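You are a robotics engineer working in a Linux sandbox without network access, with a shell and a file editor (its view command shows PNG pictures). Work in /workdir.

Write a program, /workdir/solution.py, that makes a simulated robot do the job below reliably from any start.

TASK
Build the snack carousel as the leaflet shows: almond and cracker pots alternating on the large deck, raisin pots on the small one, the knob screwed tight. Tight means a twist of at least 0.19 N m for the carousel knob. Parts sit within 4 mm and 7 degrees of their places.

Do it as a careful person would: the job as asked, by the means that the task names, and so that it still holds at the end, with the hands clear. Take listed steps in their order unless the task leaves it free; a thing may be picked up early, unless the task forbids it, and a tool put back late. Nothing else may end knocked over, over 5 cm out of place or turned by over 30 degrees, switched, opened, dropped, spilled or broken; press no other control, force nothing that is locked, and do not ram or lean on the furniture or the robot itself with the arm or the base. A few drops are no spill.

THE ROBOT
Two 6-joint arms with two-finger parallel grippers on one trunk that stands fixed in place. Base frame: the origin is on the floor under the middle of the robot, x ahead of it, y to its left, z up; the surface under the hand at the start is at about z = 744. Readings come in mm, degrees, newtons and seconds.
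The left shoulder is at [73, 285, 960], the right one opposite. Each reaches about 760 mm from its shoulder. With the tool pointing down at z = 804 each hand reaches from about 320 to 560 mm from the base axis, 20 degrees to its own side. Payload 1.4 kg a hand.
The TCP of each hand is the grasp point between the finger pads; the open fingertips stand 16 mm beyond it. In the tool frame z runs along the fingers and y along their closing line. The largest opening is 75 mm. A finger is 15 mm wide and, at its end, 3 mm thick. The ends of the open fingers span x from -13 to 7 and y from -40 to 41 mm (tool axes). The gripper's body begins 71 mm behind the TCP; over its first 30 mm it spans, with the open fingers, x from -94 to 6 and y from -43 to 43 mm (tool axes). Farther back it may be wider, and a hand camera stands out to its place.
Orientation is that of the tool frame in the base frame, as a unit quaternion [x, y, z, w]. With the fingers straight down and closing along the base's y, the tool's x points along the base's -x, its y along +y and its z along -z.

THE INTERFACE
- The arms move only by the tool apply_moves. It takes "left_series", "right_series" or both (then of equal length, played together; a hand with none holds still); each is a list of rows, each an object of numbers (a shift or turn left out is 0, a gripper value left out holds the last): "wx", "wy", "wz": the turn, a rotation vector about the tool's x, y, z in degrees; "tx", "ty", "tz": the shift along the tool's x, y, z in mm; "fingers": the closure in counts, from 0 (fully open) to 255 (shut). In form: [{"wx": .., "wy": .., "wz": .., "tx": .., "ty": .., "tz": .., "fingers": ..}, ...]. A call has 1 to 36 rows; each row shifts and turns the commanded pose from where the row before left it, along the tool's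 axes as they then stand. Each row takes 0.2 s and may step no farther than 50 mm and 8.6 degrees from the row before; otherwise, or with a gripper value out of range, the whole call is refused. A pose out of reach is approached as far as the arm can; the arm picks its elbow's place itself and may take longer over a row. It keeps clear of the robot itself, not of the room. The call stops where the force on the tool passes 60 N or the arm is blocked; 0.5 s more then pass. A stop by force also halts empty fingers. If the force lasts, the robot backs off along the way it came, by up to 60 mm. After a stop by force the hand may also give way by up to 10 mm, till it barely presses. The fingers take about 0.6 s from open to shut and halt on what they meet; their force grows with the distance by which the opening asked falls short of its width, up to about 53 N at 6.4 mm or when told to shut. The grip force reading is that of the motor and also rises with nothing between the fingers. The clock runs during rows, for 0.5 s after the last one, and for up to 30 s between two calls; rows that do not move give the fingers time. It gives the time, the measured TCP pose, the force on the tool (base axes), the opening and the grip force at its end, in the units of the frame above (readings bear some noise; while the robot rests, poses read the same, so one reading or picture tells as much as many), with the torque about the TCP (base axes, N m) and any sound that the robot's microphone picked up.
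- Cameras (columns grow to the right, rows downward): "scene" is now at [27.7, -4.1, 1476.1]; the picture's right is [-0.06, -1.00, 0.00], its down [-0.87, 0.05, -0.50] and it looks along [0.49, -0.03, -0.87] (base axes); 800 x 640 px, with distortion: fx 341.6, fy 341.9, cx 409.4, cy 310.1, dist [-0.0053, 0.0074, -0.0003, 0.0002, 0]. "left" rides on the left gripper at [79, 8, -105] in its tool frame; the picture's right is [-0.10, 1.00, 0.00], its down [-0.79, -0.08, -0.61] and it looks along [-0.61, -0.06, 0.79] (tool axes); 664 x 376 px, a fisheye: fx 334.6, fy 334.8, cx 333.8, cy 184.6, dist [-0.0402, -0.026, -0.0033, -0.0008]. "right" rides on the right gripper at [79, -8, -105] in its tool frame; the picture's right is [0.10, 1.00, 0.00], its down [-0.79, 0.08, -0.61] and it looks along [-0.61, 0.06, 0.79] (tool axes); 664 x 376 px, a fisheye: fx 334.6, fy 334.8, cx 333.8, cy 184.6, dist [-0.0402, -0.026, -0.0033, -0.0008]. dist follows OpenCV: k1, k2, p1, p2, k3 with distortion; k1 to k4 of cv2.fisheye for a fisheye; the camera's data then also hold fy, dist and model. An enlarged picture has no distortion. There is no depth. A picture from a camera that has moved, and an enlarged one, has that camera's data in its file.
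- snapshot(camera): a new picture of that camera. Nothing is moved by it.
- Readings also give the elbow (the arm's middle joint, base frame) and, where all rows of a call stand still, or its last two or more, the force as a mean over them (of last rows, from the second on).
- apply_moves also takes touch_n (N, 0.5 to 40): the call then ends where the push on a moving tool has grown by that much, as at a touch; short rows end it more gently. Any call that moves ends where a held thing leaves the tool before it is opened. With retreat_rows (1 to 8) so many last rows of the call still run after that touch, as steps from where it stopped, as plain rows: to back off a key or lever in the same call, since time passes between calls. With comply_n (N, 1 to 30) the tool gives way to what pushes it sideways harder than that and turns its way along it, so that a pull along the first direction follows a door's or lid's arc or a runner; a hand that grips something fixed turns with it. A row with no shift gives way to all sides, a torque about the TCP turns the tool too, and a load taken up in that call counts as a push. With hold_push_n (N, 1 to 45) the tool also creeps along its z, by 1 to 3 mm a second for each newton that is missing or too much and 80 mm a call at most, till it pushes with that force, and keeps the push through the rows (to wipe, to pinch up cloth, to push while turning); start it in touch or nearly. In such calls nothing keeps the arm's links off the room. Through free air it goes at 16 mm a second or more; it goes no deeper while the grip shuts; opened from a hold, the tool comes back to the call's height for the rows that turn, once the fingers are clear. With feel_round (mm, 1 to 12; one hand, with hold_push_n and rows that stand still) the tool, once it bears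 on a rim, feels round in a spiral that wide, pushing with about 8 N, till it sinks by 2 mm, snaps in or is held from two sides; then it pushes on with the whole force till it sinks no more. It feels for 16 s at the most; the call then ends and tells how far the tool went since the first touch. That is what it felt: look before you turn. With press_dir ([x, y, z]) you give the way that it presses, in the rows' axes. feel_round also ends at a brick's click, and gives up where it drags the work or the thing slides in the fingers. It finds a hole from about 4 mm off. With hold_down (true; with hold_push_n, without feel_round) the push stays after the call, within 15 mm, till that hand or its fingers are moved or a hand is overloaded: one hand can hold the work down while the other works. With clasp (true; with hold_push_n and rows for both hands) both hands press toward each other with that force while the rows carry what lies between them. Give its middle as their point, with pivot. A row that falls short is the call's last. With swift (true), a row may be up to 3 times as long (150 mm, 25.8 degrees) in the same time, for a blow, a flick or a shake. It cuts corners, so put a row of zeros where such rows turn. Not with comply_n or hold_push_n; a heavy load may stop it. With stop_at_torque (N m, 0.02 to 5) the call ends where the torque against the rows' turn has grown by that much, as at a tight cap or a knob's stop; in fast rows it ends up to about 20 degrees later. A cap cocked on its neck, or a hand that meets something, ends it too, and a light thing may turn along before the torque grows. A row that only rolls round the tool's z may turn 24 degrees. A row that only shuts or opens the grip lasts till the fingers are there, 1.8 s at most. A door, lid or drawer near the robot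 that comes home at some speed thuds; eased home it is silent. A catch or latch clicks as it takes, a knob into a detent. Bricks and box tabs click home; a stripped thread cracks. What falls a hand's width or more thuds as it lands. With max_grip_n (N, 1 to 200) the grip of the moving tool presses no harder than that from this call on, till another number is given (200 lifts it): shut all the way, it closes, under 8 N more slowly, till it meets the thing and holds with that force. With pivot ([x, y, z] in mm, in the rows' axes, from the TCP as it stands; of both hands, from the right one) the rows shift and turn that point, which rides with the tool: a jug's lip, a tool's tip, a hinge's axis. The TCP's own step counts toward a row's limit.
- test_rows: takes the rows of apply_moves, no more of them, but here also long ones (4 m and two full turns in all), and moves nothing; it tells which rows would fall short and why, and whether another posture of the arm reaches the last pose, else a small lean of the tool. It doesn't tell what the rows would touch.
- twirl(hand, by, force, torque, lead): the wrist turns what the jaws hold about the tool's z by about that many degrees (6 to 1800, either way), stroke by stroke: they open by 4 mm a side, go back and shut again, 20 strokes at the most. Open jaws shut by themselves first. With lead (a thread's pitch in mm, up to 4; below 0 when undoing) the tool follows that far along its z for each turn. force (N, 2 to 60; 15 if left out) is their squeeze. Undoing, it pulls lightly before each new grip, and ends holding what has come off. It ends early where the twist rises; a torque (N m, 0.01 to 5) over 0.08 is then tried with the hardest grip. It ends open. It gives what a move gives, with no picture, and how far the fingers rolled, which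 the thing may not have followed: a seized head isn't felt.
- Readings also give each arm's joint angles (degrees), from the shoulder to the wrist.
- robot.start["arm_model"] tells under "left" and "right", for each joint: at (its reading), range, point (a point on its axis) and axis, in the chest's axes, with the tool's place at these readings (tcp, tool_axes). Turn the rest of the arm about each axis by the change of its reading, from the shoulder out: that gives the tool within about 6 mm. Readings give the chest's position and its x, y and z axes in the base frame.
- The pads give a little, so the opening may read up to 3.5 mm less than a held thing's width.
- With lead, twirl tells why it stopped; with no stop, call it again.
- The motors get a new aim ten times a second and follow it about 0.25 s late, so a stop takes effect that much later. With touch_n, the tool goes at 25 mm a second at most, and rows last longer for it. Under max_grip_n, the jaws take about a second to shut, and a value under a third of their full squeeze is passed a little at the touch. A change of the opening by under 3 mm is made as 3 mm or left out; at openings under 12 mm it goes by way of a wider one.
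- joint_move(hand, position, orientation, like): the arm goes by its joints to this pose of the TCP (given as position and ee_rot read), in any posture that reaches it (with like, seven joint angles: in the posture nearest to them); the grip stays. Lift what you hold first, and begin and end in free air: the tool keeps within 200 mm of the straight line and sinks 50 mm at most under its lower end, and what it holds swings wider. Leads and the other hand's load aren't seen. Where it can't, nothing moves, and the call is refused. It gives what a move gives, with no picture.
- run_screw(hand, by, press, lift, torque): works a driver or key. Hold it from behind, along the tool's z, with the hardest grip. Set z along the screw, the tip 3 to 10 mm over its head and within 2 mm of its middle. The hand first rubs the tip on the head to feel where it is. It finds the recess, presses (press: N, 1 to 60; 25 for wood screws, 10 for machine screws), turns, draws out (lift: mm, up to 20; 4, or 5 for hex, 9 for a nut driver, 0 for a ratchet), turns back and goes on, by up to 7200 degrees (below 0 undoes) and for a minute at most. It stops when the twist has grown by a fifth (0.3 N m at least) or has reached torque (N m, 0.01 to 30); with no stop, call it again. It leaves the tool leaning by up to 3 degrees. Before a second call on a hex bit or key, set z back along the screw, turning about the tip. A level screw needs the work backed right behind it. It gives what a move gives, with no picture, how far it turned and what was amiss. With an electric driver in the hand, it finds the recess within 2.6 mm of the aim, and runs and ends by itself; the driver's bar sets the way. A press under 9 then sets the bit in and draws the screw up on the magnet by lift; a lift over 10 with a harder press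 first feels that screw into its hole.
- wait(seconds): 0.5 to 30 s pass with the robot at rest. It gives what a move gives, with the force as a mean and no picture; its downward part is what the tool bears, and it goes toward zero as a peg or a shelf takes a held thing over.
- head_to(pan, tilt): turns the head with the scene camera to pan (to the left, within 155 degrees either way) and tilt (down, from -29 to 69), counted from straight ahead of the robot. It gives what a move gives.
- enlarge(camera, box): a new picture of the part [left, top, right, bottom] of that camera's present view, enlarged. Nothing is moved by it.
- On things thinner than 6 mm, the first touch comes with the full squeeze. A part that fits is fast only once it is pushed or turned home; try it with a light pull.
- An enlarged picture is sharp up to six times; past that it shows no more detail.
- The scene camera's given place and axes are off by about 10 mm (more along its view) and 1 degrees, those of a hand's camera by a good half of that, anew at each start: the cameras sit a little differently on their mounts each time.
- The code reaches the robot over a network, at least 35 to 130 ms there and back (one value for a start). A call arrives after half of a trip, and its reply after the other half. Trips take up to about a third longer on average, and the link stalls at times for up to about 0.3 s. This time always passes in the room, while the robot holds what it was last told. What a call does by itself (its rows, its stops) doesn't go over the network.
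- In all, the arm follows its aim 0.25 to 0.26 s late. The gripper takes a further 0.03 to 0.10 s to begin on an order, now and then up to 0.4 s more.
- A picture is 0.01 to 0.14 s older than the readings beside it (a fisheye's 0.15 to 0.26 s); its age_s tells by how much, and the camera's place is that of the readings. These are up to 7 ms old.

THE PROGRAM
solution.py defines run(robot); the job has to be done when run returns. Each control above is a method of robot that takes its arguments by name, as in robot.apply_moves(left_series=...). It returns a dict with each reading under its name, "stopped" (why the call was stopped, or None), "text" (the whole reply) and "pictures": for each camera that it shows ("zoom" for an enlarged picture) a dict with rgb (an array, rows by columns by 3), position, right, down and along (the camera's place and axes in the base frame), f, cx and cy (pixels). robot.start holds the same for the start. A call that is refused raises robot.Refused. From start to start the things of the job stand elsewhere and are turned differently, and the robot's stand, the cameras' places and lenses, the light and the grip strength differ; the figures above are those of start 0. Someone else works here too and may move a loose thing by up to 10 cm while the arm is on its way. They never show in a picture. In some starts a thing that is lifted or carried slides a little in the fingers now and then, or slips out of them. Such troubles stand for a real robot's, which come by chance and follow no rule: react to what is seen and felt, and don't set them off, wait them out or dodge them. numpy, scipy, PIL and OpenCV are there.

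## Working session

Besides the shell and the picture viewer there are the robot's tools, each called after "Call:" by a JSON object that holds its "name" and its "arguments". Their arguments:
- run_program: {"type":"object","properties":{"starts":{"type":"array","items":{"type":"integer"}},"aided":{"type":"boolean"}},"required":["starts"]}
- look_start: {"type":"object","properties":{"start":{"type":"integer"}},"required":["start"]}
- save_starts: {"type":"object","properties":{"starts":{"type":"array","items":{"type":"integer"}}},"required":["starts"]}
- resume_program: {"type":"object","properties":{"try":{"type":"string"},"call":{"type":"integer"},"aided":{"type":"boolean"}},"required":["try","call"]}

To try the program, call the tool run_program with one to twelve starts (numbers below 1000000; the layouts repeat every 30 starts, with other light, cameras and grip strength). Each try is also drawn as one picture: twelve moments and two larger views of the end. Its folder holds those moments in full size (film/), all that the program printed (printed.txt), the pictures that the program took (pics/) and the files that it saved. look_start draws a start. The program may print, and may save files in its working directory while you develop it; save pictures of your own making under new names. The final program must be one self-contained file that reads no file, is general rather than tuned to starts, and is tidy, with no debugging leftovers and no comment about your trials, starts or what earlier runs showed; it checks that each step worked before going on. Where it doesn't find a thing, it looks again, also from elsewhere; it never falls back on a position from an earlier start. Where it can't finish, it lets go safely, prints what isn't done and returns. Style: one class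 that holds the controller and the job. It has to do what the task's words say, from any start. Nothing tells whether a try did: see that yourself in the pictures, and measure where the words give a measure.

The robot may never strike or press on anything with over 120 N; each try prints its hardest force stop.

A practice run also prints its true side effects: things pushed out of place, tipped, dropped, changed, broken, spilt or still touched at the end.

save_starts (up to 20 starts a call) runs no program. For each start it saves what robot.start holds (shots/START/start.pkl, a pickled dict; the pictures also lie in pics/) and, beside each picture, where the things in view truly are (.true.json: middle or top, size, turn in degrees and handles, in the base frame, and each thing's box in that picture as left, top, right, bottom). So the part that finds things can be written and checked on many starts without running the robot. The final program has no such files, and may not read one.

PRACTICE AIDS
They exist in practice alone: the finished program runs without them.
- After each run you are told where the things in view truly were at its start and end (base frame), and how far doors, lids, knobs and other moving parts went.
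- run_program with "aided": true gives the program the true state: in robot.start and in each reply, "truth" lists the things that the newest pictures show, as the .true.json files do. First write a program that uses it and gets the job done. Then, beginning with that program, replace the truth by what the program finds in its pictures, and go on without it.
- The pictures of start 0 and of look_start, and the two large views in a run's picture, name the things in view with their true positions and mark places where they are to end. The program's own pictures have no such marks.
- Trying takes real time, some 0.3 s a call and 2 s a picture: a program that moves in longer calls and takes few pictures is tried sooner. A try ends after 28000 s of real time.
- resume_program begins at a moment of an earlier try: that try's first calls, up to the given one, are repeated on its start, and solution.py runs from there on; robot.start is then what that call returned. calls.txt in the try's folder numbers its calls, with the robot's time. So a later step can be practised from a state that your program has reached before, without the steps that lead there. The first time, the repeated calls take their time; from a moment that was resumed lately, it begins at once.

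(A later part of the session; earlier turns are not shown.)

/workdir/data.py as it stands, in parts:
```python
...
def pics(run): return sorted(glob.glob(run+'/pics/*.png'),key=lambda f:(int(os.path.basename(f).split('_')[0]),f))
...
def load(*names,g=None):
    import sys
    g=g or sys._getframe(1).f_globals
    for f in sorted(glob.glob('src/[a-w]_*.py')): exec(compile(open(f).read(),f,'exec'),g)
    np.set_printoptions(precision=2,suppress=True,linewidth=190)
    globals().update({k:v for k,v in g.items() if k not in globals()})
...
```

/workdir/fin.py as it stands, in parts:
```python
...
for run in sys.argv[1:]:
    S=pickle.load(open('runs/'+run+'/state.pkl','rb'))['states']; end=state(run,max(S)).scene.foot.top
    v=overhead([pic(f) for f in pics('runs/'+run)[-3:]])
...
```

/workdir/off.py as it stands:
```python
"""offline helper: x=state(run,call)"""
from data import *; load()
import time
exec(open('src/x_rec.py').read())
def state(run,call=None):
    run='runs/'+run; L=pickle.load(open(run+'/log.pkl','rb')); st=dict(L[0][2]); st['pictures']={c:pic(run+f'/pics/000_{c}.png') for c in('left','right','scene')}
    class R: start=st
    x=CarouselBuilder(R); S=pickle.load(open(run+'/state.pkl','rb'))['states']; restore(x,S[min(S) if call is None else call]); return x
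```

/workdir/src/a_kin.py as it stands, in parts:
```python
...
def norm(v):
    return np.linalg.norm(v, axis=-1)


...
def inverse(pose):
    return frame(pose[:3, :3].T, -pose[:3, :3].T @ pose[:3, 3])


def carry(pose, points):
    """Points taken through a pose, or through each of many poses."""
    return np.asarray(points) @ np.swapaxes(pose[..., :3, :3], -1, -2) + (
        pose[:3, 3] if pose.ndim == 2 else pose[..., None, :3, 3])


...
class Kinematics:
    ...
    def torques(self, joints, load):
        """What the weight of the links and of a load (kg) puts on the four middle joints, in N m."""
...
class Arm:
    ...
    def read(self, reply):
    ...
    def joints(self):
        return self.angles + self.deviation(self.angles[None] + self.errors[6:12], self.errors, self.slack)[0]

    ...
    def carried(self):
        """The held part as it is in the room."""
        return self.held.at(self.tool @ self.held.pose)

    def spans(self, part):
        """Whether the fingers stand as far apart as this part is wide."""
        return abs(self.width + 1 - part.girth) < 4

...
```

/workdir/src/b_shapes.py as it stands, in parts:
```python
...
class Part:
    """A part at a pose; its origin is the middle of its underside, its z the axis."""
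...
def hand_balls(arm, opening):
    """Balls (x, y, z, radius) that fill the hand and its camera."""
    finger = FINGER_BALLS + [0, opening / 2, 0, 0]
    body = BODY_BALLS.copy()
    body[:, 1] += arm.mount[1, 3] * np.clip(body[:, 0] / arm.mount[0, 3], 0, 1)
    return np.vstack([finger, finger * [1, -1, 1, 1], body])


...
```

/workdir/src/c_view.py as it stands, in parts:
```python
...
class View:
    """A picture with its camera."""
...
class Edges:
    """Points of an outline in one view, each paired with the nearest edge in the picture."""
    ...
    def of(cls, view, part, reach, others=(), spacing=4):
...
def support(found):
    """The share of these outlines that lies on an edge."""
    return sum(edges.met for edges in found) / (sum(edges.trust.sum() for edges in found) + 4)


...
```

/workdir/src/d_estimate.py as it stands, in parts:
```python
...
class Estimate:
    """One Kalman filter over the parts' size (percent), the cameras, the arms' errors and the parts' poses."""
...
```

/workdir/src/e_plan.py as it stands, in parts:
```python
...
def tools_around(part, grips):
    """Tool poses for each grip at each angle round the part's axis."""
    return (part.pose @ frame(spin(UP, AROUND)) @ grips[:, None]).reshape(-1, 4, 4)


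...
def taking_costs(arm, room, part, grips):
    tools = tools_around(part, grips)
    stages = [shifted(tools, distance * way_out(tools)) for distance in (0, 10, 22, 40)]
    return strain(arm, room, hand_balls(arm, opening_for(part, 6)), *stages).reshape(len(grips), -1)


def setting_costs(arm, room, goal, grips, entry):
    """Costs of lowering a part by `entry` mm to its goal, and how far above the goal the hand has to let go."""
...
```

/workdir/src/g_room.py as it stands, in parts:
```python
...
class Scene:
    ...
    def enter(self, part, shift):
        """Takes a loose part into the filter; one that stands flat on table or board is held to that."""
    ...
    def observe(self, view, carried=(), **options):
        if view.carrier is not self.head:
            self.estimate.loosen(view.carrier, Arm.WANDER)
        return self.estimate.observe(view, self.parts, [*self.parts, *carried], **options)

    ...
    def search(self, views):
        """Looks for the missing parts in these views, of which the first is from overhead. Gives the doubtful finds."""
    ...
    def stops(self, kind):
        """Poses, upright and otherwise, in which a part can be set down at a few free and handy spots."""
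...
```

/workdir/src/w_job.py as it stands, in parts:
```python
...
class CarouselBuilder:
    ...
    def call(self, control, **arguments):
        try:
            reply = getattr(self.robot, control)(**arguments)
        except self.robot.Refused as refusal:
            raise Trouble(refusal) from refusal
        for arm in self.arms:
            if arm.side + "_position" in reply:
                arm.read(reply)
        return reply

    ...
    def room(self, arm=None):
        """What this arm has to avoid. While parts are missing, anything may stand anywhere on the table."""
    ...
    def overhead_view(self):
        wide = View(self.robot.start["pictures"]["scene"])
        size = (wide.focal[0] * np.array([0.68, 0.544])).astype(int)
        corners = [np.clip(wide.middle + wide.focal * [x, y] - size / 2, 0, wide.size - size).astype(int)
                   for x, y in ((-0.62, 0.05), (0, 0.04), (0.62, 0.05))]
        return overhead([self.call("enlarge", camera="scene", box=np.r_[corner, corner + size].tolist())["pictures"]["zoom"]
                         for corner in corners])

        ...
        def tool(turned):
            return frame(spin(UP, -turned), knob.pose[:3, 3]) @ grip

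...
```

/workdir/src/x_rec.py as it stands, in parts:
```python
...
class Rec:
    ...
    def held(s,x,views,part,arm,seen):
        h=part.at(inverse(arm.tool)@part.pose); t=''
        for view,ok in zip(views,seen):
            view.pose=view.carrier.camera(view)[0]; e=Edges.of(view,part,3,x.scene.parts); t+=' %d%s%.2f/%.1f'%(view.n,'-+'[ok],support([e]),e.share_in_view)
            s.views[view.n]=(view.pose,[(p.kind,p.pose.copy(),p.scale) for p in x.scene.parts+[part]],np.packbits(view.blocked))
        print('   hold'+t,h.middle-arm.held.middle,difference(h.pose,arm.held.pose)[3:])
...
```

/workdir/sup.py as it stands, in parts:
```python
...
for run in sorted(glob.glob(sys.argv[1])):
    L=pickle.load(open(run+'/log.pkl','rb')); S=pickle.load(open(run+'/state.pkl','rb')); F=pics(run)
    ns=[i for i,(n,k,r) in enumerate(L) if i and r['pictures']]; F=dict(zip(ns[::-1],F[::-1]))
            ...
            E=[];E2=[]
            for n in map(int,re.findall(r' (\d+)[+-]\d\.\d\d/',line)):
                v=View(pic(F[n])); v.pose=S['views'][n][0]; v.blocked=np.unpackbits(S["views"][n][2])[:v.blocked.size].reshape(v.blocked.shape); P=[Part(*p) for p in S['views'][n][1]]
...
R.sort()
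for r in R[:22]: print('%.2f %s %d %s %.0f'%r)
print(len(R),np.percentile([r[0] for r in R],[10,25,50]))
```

View /workdir/m.png

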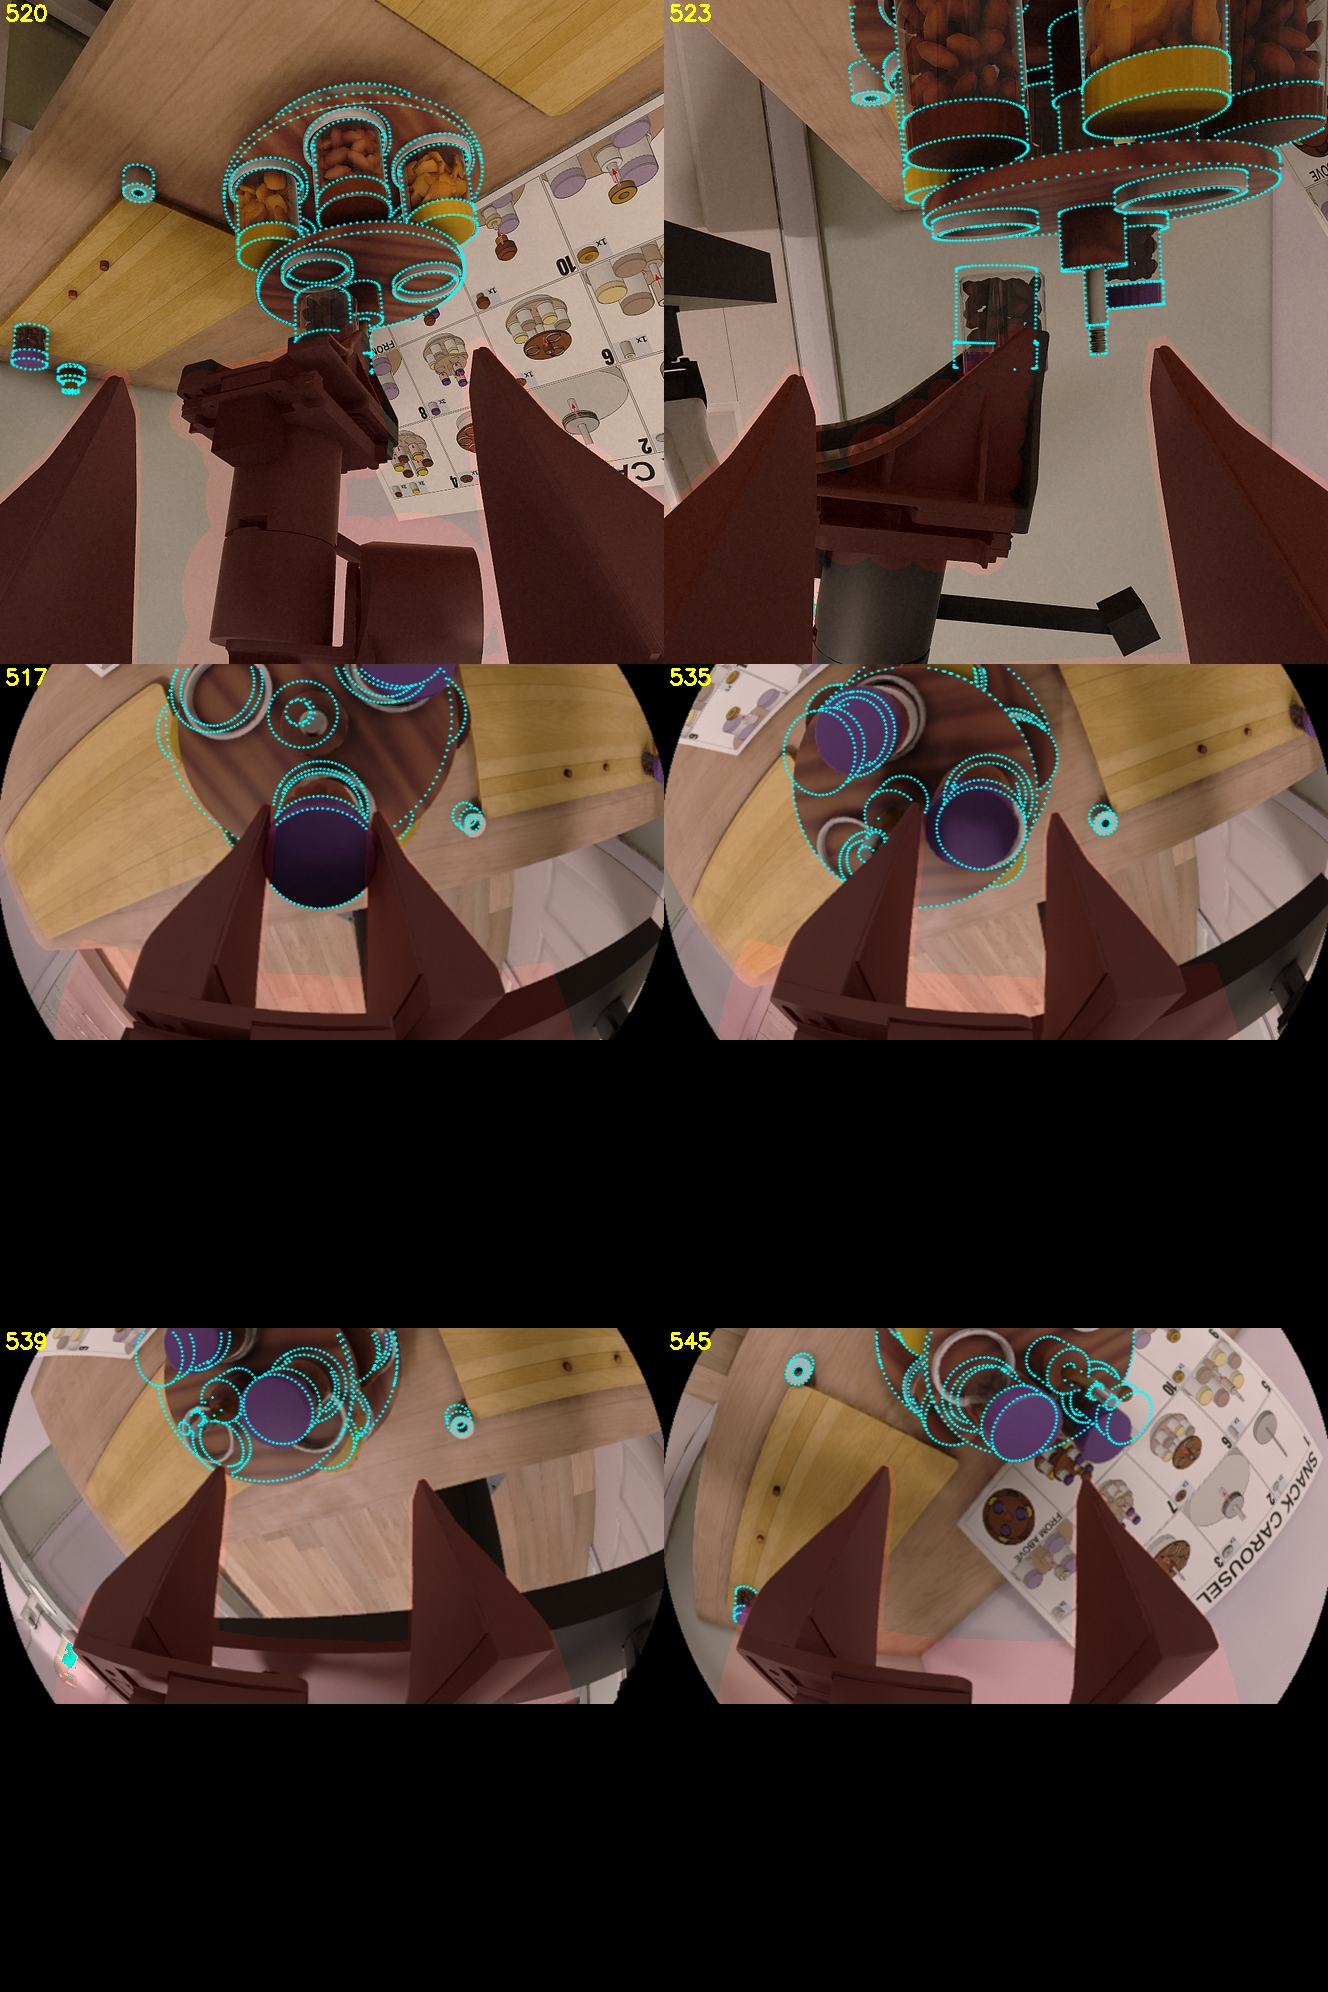

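```bash
cd /workdir && python3 - <<'E'
import glob,re,collections,numpy as np
S=collections.defaultdict(list)
for f in sorted(glob.glob('runs/02[147]_*/printed.txt')):
    L=open(f).read().split('\n'); rej=[]; tot=0; kind=''
    for i,l in enumerate(L):
        if l.startswith(' plan'): kind=' '.join(l.split('[')[0].split()[2:])
        if l.startswith('   see'):
            tot+=1
            if ' - ' in l and ('low' in l or float(re.search(r'/(\d\.\d\d)',l)[1])>0): rej.append(l.split()[1])
        if l.startswith('   sits'): S[kind].append((*map(float,l.split()[1::2]),f[14:-12]))
    print(f[5:-12],tot,' '.join(rej))
for k,v in S.items(): print(k,len(v),sorted(v)[:7],'maxoff',sorted(v,key=lambda r:-r[1])[:3],'tilt',sorted(r[2] for r in v)[-4:])
E
```

```text
021_start60 79 
021_start66 76 
021_start70 199 1140
021_start76 79 
021_start80 131 
021_start83 96 245 290
021_start86 87 417
024_start110 63 199 227 255 258 261 264 267 283 299 311 320 327 340 353 363
024_start113 47 218
024_start35 99 562
024_start40 117 
024_start49 35 194 203
024_start82 163 646 684
024_start96 99 600
027_start121 9 
027_start122 87 
027_start123 89 
027_start124 93 
027_start127 82 
027_start139 94 380
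027_start140 122 191 204
027_start143 111 193 517 539 542 558 589 611 727
bearing 29 [(0.44, 2.3, 0.0, '83'), (0.45, 0.4, 0.0, '124'), (0.51, 1.0, 1.7, '121'), (0.53, 0.8, 1.9, '83'), (0.53, 2.6, 0.1, '121'), (0.54, 1.7, 0.1, '96'), (0.57, 1.6, 0.0, '40')] maxoff [(0.77, 2.8, 0.1, '86'), (0.53, 2.6, 0.1, '121'), (0.67, 2.4, 0.0, '113')] tilt [1.7, 1.7, 1.9, 2.2]
large deck 22 [(0.0, 0.0, 0.0, '110'), (0.0, 0.1, 0.0, '70'), (0.0, 0.1, 0.1, '110'), (0.85, 1.1, 0.0, '49'), (0.85, 1.4, 0.1, '140'), (0.87, 0.7, 0.0, '83'), (0.88, 0.8, 0.2, '40')] maxoff [(0.91, 1.9, 0.2, '70'), (0.85, 1.4, 0.1, '140'), (0.91, 1.2, 0.0, '139')] tilt [0.1, 0.2, 0.2, 0.2]
almond pot 56 [(0.7, 1.1, 1.7, '35'), (0.71, 1.9, 2.8, '86'), (0.73, 0.7, 0.9, '76'), (0.73, 0.8, 0.9, '76'), (0.75, 0.7, 0.3, '140'), (0.75, 0.9, 1.8, '96'), (0.75, 1.3, 1.6, '40')] maxoff [(0.86, 2.2, 2.4, '86'), (0.71, 1.9, 2.8, '86'), (0.82, 1.9, 1.5, '139')] tilt [2.4, 2.4, 2.8, 3.1]
cracker pot 57 [(0.26, 1.6, 3.2, '70'), (0.26, 3.0, 0.2, '70'), (0.79, 1.1, 1.2, '76'), (0.81, 1.0, 1.3, '60'), (0.82, 0.5, 1.4, '66'), (0.82, 0.8, 1.1, '122'), (0.83, 0.5, 1.5, '122')] maxoff [(0.26, 3.0, 0.2, '70'), (0.85, 2.5, 3.3, '140'), (0.87, 2.0, 2.1, '86')] tilt [2.1, 2.7, 3.2, 3.3]
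long spacer 30 [(0.0, 0.1, 0.0, '139'), (0.0, 0.1, 0.0, '83'), (0.0, 0.2, 0.0, '124'), (0.0, 0.2, 0.0, '76'), (0.0, 0.2, 0.0, '86'), (0.0, 0.4, 0.0, '40'), (0.0, 0.5, 0.0, '143')] maxoff [(0.87, 2.1, 0.1, '139'), (0.88, 1.3, 0.5, '140'), (0.85, 0.9, 0.3, '122')] tilt [0.4, 0.5, 0.5, 0.5]
small deck 17 [(0.87, 1.0, 0.0, '60'), (0.88, 0.6, 0.1, '140'), (0.88, 0.7, 0.0, '82'), (0.88, 0.9, 0.1, '83'), (0.88, 0.9, 0.1, '96'), (0.89, 0.6, 0.2, '143'), (0.9, 0.4, 0.1, '124')] maxoff [(0.92, 1.7, 0.0, '139'), (0.9, 1.1, 0.0, '35'), (0.87, 1.0, 0.0, '60')] tilt [0.1, 0.1, 0.2, 0.2]
raisin pot 52 [(0.48, 3.7, 5.9, '143'), (0.49, 1.2, 2.3, '143'), (0.81, 0.7, 0.8, '143'), (0.81, 2.4, 3.4, '86'), (0.83, 0.4, 1.2, '123'), (0.83, 1.8, 1.8, '86'), (0.84, 0.6, 1.3, '60')] maxoff [(0.48, 3.7, 5.9, '143'), (0.88, 2.7, 1.2, '139'), (0.81, 2.4, 3.4, '86')] tilt [2.5, 2.5, 3.4, 5.9]
short spacer 17 [(0.74, 0.4, 0.0, '140'), (0.74, 1.0, 0.0, '60'), (0.75, 1.0, 0.0, '40'), (0.82, 0.6, 0.0, '96'), (0.82, 1.4, 0.0, '83'), (0.83, 1.5, 0.0, '70'), (0.85, 0.3, 0.0, '66')] maxoff [(0.83, 1.5, 0.0, '70'), (0.82, 1.4, 0.0, '83'), (0.85, 1.4, 0.0, '35')] tilt [0.0, 0.0, 0.0, 0.0]
collar 17 [(0.79, 1.1, 0.0, '35'), (0.83, 0.8, 0.0, '124'), (0.85, 1.2, 0.0, '122'), (0.86, 0.3, 0.0, '127'), (0.86, 0.3, 0.1, '86'), (0.86, 0.6, 0.0, '96'), (0.86, 0.9, 0.0, '123')] maxoff [(0.86, 1.2, 0.0, '83'), (0.85, 1.2, 0.0, '122'), (0.79, 1.1, 0.0, '35')] tilt [0.0, 0.0, 0.1, 0.1]
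```

```bash
cd /workdir && export OMP_NUM_THREADS=1 OPENBLAS_NUM_THREADS=1 && cat > dev.py <<'E'
"""dev.py RUN statecall side a b: joint deviations of views against the model at statecall"""
import sys; from off import *
run,call,side,a,b=sys.argv[1:]; L=pickle.load(open('runs/'+run+'/log.pkl','rb')); S=pickle.load(open('runs/'+run+'/state.pkl','rb')); F=pics('runs/'+run)
ns=[i for i,(n,k,r) in enumerate(L) if i and r['pictures']]; F=dict(zip(ns[::-1],F[::-1])); np.set_printoptions(precision=2)
for n in sorted(S['views']):
    if not int(a)<=n<=int(b) or L[n][1]['camera']!=side: continue
    x=state(run,int(call)); arm=getattr(x,side)
    for _,_,r in L[n-6:n+1]:
        if side+'_position' in r: arm.read(r)
    P=[Part(*p) for p in S['views'][n][1]]; held=norm(P[-1].middle-arm.tool[:3,3])<45 and arm.spans(P[-1]); arm.load=P[-1].mass*held
    v=View(pic(F[n]),arm); v.blocked=np.unpackbits(S["views"][n][2])[:v.blocked.size].reshape(v.blocked.shape)
    E=Estimate(P[0].scale); E.enter(E,[0.01]); e0=arm.errors.copy(); t0=arm.tool; E.enter(arm,np.r_[np.zeros(6),[.6]*3,[1]*3,np.zeros(11)])
    Q=P[:-1] if held else P
    for p in Q: E.enter(p,[.5,.5,.3,.3,.3,.5])
    ok=E.observe(v,Q,P,(5,3,2,2),search=True)
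    print(n,int(held),int(ok),'%.2f'%support([Edges.of(v,p,2,P) for p in Q]),arm.angles.round(),'sl %.0f'%arm.slack,arm.kinematics.torques(arm.joints[None],arm.load)[0],(arm.errors-e0)[6:12],(arm.tool-t0)[:3,3].round(1))
E
python3 dev.py 027_start143 476 right 300 700
```

```text
300 0 1 0.80 [  43.   49.   53.   72.   94. -106.] sl -1 [11.34  5.    0.05 -0.12] [ 0.18  0.12 -0.25  0.42  0.42  0.47] [-1.  -0.5  0.4]
303 0 1 0.83 [ 4. 52. 64. 37. 87.  1.] sl -1 [11.95  5.39  0.56  0.02] [ 0.03 -0.15  0.15  0.39  0.2   0.07] [-2.  -0.4  0.2]
311 1 1 0.82 [ 53.  37.  88.  29. 122.  57.] sl 1 [10.55  5.35  0.59 -0.35] [ 0.03  0.18 -0.36  0.38  0.38  0.09] [ 0.6 -0.4  0.4]
326 0 1 0.82 [ 33.  30.  97.  12.  73. -15.] sl -1 [9.72 5.4  0.92 0.13] [ 0.22 -0.09  0.19 -0.08  0.38  0.18] [-1.   0.4 -0.4]
329 0 1 0.81 [   0.   50.   64.   62.   89. -101.] sl -1 [11.26  4.84 -0.02 -0.06] [-0.03 -0.2   0.04  0.52 -0.13  0.24] [-2.1  0.   1.3]
337 1 1 0.78 [ 50.  51.  59.  65.  88. -97.] sl 1 [11.73  5.06 -0.01 -0.09] [0.16 0.02 0.01 0.12 0.33 0.17] [-0.7 -0.2  0. ]
354 0 1 0.83 [  41.   53.   45.   78.   88. -108.] sl -1 [11.59  4.91 -0.03 -0.05] [ 0.27 -0.09  0.2   0.58  0.2   0.24] [-3.4 -0.8 -0.2]
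370 0 1 0.83 [ 20. -19. 131.  33.  64. -33.] sl 1 [3.21 5.62 0.75 0.22] [ 0.06 -0.23  0.48 -0.26  0.15 -0.01] [-1.  -0.5 -1.5]
373 0 1 0.72 [ 18.  42.  72.  65.  43. -92.] sl -1 [10.44  4.77 -0.09  0.45] [ 0.32  0.07 -0.41  0.28  0.21  0.41] [-0.7  1.7  0.9]
388 0 1 0.86 [ 40.  20. 127.  10. 131.  66.] sl 1 [ 6.99  3.95  0.43 -0.4 ] [ 0.06 -0.18  0.03  0.49  0.23  0.16] [-1.  -1.1  0.8]
398 1 1 0.76 [42. 31. 76. 23. 87.  1.] sl 1 [10.52  6.11  1.15  0.02] [ 0.11 -0.14 -0.1   0.19 -0.28 -0.15] [-1.4  1.   1.5]
435 0 1 0.79 [41. 31. 81. 18. 87.  1.] sl -1 [10.43  6.03  1.14  0.02] [ 0.19  0.03 -0.09  0.11  0.4   0.08] [-0.5  0.6  0. ]
438 0 1 0.81 [ 45.  22.  96.  28.  92. -80.] sl 1 [ 8.85  5.6   0.81 -0.09] [ 0.24 -0.11 -0.    0.27  0.29 -0.02] [-1.4  0.2  0.6]
441 0 1 0.82 [ 45.  47.  45.  67.  91. -64.] sl -1 [11.47  5.29  0.42 -0.08] [ 0.31  0.04 -0.12  0.53  0.39  0.16] [-2.4 -0.   0. ]
444 0 1 0.80 [43. 51. 45. 62. 95. 22.] sl -1 [11.8   5.33  0.42 -0.05] [ 0.4   0.04 -0.05  0.46  0.21  0.31] [-3.4  1.1 -0.4]
460 0 1 0.83 [ 44.  -4. 109.  24.  93.   7.] sl 1 [ 5.78  6.09  1.15 -0.03] [ 0.08 -0.18  0.07  0.15  0.1   0.07] [-0.9 -0.4  0.3]
463 0 1 0.83 [ 18.  26.  68.  60.  46. -59.] sl -1 [9.28 5.39 0.49 0.4 ] [ 0.12  0.03 -0.31  0.25  0.22  0.2 ] [-0.3  0.3  0.9]
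480 0 1 0.88 [ 23.  36. 100.  44. 114. -78.] sl 1 [ 9.    3.96 -0.16 -0.34] [-0.12 -0.21  0.    0.33  0.16  0.13] [-0.5 -1.4  1.7]
489 1 1 0.84 [ 27.  51.  51.  67.  64. 106.] sl 1 [11.79  5.18  0.13  0.39] [ 0.15  0.04  0.36  0.3  -0.23 -0.04] [-3.3  0.4 -1.8]
505 0 1 0.84 [ 25.  59.  35.  74.  63. 110.] sl -1 [12.19  5.06  0.17  0.35] [ 0.23  0.16  0.36  0.86 -0.08  0.14] [-5.   0.1 -3.6]
508 0 1 0.84 [-16.  36.  96.  45.  75.  85.] sl 0 [ 9.27  4.25 -0.08  0.23] [ 0.42 -0.15  0.01  0.79  0.16 -1.45] [-3.7  3.4  0.9]
517 1 1 0.80 [  54.   50.   49.   70.  103. -108.] sl 1 [11.77  5.24  0.2  -0.24] [-0.22  0.18 -0.49  0.37 -0.35 -0.85] [ 1.  -0.   0.3]
535 0 1 0.47 [  46.   54.   38.   79.   98. -105.] sl -1 [11.69  4.96  0.09 -0.17] [ 0.24 -0.08  0.29  0.67  0.06  0.19] [-3.7 -1.2 -1. ]
539 0 1 0.48 [  41.   29.   71.   62.   82. -106.] sl -1 [9.57 5.32 0.38 0.02] [ 0.24  0.11 -0.26  0.28  0.49  0.2 ] [-0.5  0.3  0.4]
542 0 1 0.52 [ 43.  42.  50.  66.  95. -21.] sl 1 [10.99  5.29  0.42 -0.1 ] [ 0.33  0.02 -0.1   0.07  0.64  0.09] [-0.7  0.8  0.6]
545 0 1 0.52 [35. 24. 84. 45. 93. 88.] sl -1 [9.07 5.56 0.63 0.02] [-0.04  0.04 -0.1   0.12  0.09 -0.08] [ 0.3 -0.5  0. ]
548 0 1 0.93 [  9.  36. 112.  37. 129. -74.] sl -1 [ 8.22  3.26 -0.27 -0.48] [-0.07 -0.26  0.01  0.35  0.4  -0.  ] [-0.3 -1.1  2.5]
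558 1 1 0.50 [  61.   57.   48.   60.  127. -104.] sl 1 [12.43  5.34  0.3  -0.52] [ 0.17  0.31 -0.28 -0.03  0.98 -0.12] [0.5 0.7 0.9]
572 1 0 0.00 [ 21.  40. 102.  37. 118. -79.] sl -1 [ 9.33  3.76 -0.14 -0.43] [0. 0. 0. 0. 0. 0.] [0. 0. 0.]
583 1 0 0.00 [-17.  45. 100.  39.  49.  81.] sl -0 [ 9.52  3.49 -0.25  0.53] [0. 0. 0. 0. 0. 0.] [0. 0. 0.]
596 0 1 0.88 [-19.  44.  97.  44.  49.  79.] sl -1 [ 9.44  3.6  -0.28  0.48] [ 0.19 -0.01  0.14  0.37 -0.17  0.  ] [-1.7  2.2  0.3]
603 0 1 0.82 [ 19.  21. 127.   0. 134.  56.] sl 1 [ 7.25  4.11  0.63 -0.4 ] [ 0.19 -0.4   0.09  0.6   0.43  0.27] [-1.6 -0.3  1.9]
611 1 0 0.09 [ 38.  51.  54.  39.  46. -44.] sl 1 [12.37  5.83  0.78  0.4 ] [-0.  0.  0.  0. -0.  0.] [0. 0. 0.]
628 0 1 0.55 [ 37.  50.  53.  36.  51. -36.] sl -1 [12.18  5.82  0.87  0.32] [ 0.29 -0.23 -0.12  0.95  0.65  0.75] [-3.4 -0.6  0.5]
643 0 1 0.70 [38.  0. 96. 41. 83. -4.] sl 0 [6.17 5.87 0.96 0.05] [ 0.07 -0.23 -0.04  0.39  0.24 -0.19] [-1.1 -1.3  0.9]
646 0 1 0.62 [ 15.  35.  74.  49.  28. -68.] sl -1 [10.17  5.31  0.38  0.54] [ 0.17 -0.21 -0.19  0.27  0.33  0.37] [-0.8  0.6  1.7]
665 0 1 0.86 [-21.  21. 126.  -2.  91.   4.] sl -1 [ 7.43  4.32  0.77 -0.01] [-0.   -0.14 -0.04  0.26 -0.22  0.02] [-0.1  0.7  0.7]
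673 1 1 0.57 [42. 48. 44. 54. 87.  1.] sl 1 [11.86  5.63  0.75  0.02] [ 0.17  0.04  0.04  0.52 -0.04 -0.04] [-2.8 -0.2 -1.3]
691 0 1 0.63 [42. 45. 50. 49. 87.  0.] sl -0 [11.67  5.68  0.78  0.02] [ 0.12 -0.15  0.03  0.43  0.04 -0.01] [-2.  -0.5  0.6]
694 0 1 0.88 [ -8.  59.  71.  46. 125. -87.] sl -1 [11.51  4.36 -0.03 -0.46] [ 0.16 -0.    0.01  0.08  0.64 -0.04] [0.1 0.1 1.4]
```

```bash
cd /workdir && export OMP_NUM_THREADS=1 OPENBLAS_NUM_THREADS=1 && cat > sup2.py <<'E'
import sys,re; from data import *; load()
R=[]; D=[]
for run in sorted(glob.glob(sys.argv[1])):
    L=pickle.load(open(run+'/log.pkl','rb')); S=pickle.load(open(run+'/state.pkl','rb')); F=pics(run)
    ns=[i for i,(n,k,r) in enumerate(L) if i and r['pictures']]; F=dict(zip(ns[::-1],F[::-1])); pot=False; last=''
    for line in open(run+'/printed.txt'):
        if line.startswith('STEP'): st=S['states'][int(line.split('call')[1].split()[0])]; k=len(st['stack'])+len(st['pots']); ks=len(st['stack']); pot='pot' in line
        if pot and last.startswith('   peck') and not line.startswith('   peck'): D.append((float(last.replace(']',' ').split()[-1]),run[14:]))
        last=line
        if line.startswith('   hold') and pot:
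            m=t=0
            for n in map(int,re.findall(r' (\d+)[+-]\d\.\d\d/',line)):
                v=View(pic(F[n])); v.pose=S['views'][n][0]; v.blocked=np.unpackbits(S["views"][n][2])[:v.blocked.size].reshape(v.blocked.shape); P=[Part(*p) for p in S['views'][n][1]]
                e=Edges.of(v,P[ks-1],3,P); w=e.drums>1; m+=np.sum((e.weights*np.exp(-.5*(e.offsets/e.tolerance)**2))[w]); t+=e.trust[w].sum()
            if norm((P[-1].middle-P[0].top)[:2])<100: R.append((m/(t+4),run[5:],n,P[-1].kind,t))
R.sort()
for r in R[:12]: print('%.2f %s %d %s %.0f'%r)
print(len(R),np.percentile([r[0] for r in R],[10,25,50])); print(sorted(D)[::-1][:25],np.percentile([d[0] for d in D],[5,50]))
E
python3 sup2.py 'runs/02[147]_*'; grep -n -B12 -A12 "did not go into" runs/027_start124/printed.txt | cut -c1-150
```

```text
0.47 027_start143 558 raisin pot 480
0.53 021_start86 493 raisin pot 421
0.54 021_start86 502 raisin pot 489
0.61 027_start122 464 raisin pot 724
0.61 024_start40 632 raisin pot 615
0.61 024_start35 469 raisin pot 694
0.61 024_start82 810 raisin pot 653
0.62 027_start143 367 cracker pot 562
0.64 024_start82 840 raisin pot 624
0.64 027_start123 241 cracker pot 1326
0.66 027_start139 312 almond pot 661
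0.66 024_start40 601 raisin pot 596
169 [0.7  0.8  0.84]
[(2.3, '124'), (-3.6, '124'), (-3.9, '76'), (-4.0, '140'), (-4.2, '143'), (-4.3, '70'), (-4.4, '70'), (-4.4, '143'), (-4.4, '140'), (-4.6, '124'), (-4.8, '140'), (-4.9, '96'), (-5.0, '113'), (-5.1, '124'), (-5.2, '113'), (-5.3, '127'), (-5.3, '123'), (-5.4, '96'), (-5.4, '83'), (-5.4, '66'), (-5.5, '83'), (-5.5, '127'), (-5.6, '83'), (-5.6, '76'), (-5.6, '66')] [-7.5 -6.3]
212- plan right raisin pot [ 473. -527.  767.] tilt 18 lean 45 hold 0 cost 4.5 take 3.9 stops 0 seat
213-   see 505 + raisin pot 0.89/1.00 [ 0.   0.6 -0.1] 
214-  closed 38.8/39.8 [-0.7 -0.7 -0.9]
215-   see 517 + small deck 0.87/0.76 [0.3 0.1 1.1] 
216-   see 520 + small deck 0.88/0.77 [-0.5  0.3 -0.2] 
217-   see 514 + foot 0.62/0.19 [-0.3  0.3  0.1] 
218-   hold 517-0.36/0.1 520+0.65/0.3 514+0.89/0.6 [ 2.8  0.1 -5.3] [ 0.2 -2.3  0.1]
219-   peck [-0.6 -0.5] [ 0.2  1.3 -3.4]
220-   peck [-0.6 -0.5] [ 0.8  0.2 -3.6]
221-   peck [-2.3 -2. ] [-1.4 -0.1 -3.2]
222-   peck [-2.2  0.7] [-1.2  2.  -3.1]
223-   peck [ 0.4 -2.3] [ 3.9 -2.7  2.3]
224:Trouble (pot): the pot did not go into its ring
225-STEP pot 1 call 538 t 1198.8
226-   see 547 + small deck 0.82/0.84 [0.  0.2 0.7] 
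227-   see 550 + small deck 0.86/0.77 [-0.2  0.2 -0.1] 
228-   see 544 + foot 0.51/0.18 [-0.2 -0.1 -0.2] 
229-   hold 547-0.43/0.1 550-0.27/0.2 544+0.87/0.6 [0.2 0.4 4. ] [0.3 2.4 0.3]
230-   peck [-0.6 -0.5] [ 0.9  0.4 -4.6]
231-   turn -12 of -13 share 0.0 [-1.9  0.1  0.8]
232-   see 561 + raisin pot 0.89/1.00 [-1.1  2.1  0.5] 
233-   sits 0.89 off 0.6 tilt 1.5
234-STEP short spacer 0 call 561 t 1237.2
235- plan right short spacer [ 370. -257.  758.] tilt 0 lean -25 hold 2 cost 5.4 take 3.7 stops 0 seat
236-   see 564 + short spacer 0.91/1.00 [2.4 0.4 0.3] 
```

```bash
cd /workdir && python3 - <<'E'
import glob,re,collections,numpy as np
S=collections.defaultdict(list)
for f in sorted(glob.glob('runs/02[47]_*/printed.txt')):
    for l in open(f):
        if l.startswith(' plan'): kind=' '.join(l.split('[')[0].split()[2:]); lean=int(re.search(r'lean (-?\d+)',l)[1]); seat='seat' in l
        if l.startswith('   hold') and seat:
            v=re.findall(r'\d+([+-])(\d\.\d\d)/(\d\.\d)',l); S[kind].append((sum(a=='+' for a,b,c in v[:-1]),max([float(c) for a,b,c in v[:-1]],default=0),lean,f[14:-12]))
for k,v in S.items(): print(k,len(v),collections.Counter(r[0] for r in v),[r for r in sorted(v) if r[0]==0 or r[1]<.35])
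E
python3 - <<'E'
import os; os.chdir('/workdir')
from off import *
x=state('027_start121',119); sc=x.scene; a=x.right
print(a.held.axis,a.held.middle,a.carried.tilt)
st=sc.stops('short spacer'); room=x.room()
for s in st: print(s.middle,s.tilt, taking_costs(a,room,s,inverse(a.held.pose)[None]).min(), setting_costs(a,room,s,inverse(a.held.pose)[None],0)[0].min())
T=tools_around(st[0],inverse(a.held.pose)[None]); print(carry(T[0],hand_balls(a,30)[:,:3])[:,2].min(), st[0].lowest)
E
```

```text
bearing 15 Counter({2: 15}) []
large deck 18 Counter({2: 17, 1: 1}) []
almond pot 39 Counter({2: 32, 1: 7}) []
cracker pot 37 Counter({2: 30, 1: 7}) [(2, 0.3, 25, '122')]
long spacer 11 Counter({2: 10, 1: 1}) []
small deck 12 Counter({2: 12}) []
raisin pot 37 Counter({2: 27, 1: 7, 0: 3}) [(0, 0.2, 40, '143'), (0, 0.2, 45, '124'), (0, 0.6, 15, '143'), (1, 0.2, 45, '40'), (1, 0.3, 45, '124')]
short spacer 11 Counter({2: 9, 1: 2}) []
collar 11 Counter({2: 11}) []
knob 11 Counter({2: 11}) []
[-0.1  0.  -1. ] [ 0.  -0.   7.1] 0.27045741310326876
[ 430. -330.  758.] 0.0 inf inf
[ 430. -330.  761.] 89.99999999999999 inf inf
[ 430. -330.  761.] 90.0 inf inf
[ 430. -330.  761.] 89.99999999999999 inf inf
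[ 430. -330.  761.] 90.0 inf inf
[ 430. -330.  761.] 89.99999999999999 inf inf
[ 430. -330.  761.] 90.0 inf inf
[ 430. -330.  761.] 89.99999999999999 inf inf
[ 430. -330.  761.] 90.0 inf inf
[ 330. -150.  749.] 0.0 inf inf
[340.  30. 749.] 0.0 inf inf
750.251573201824 749.0174511704795
```

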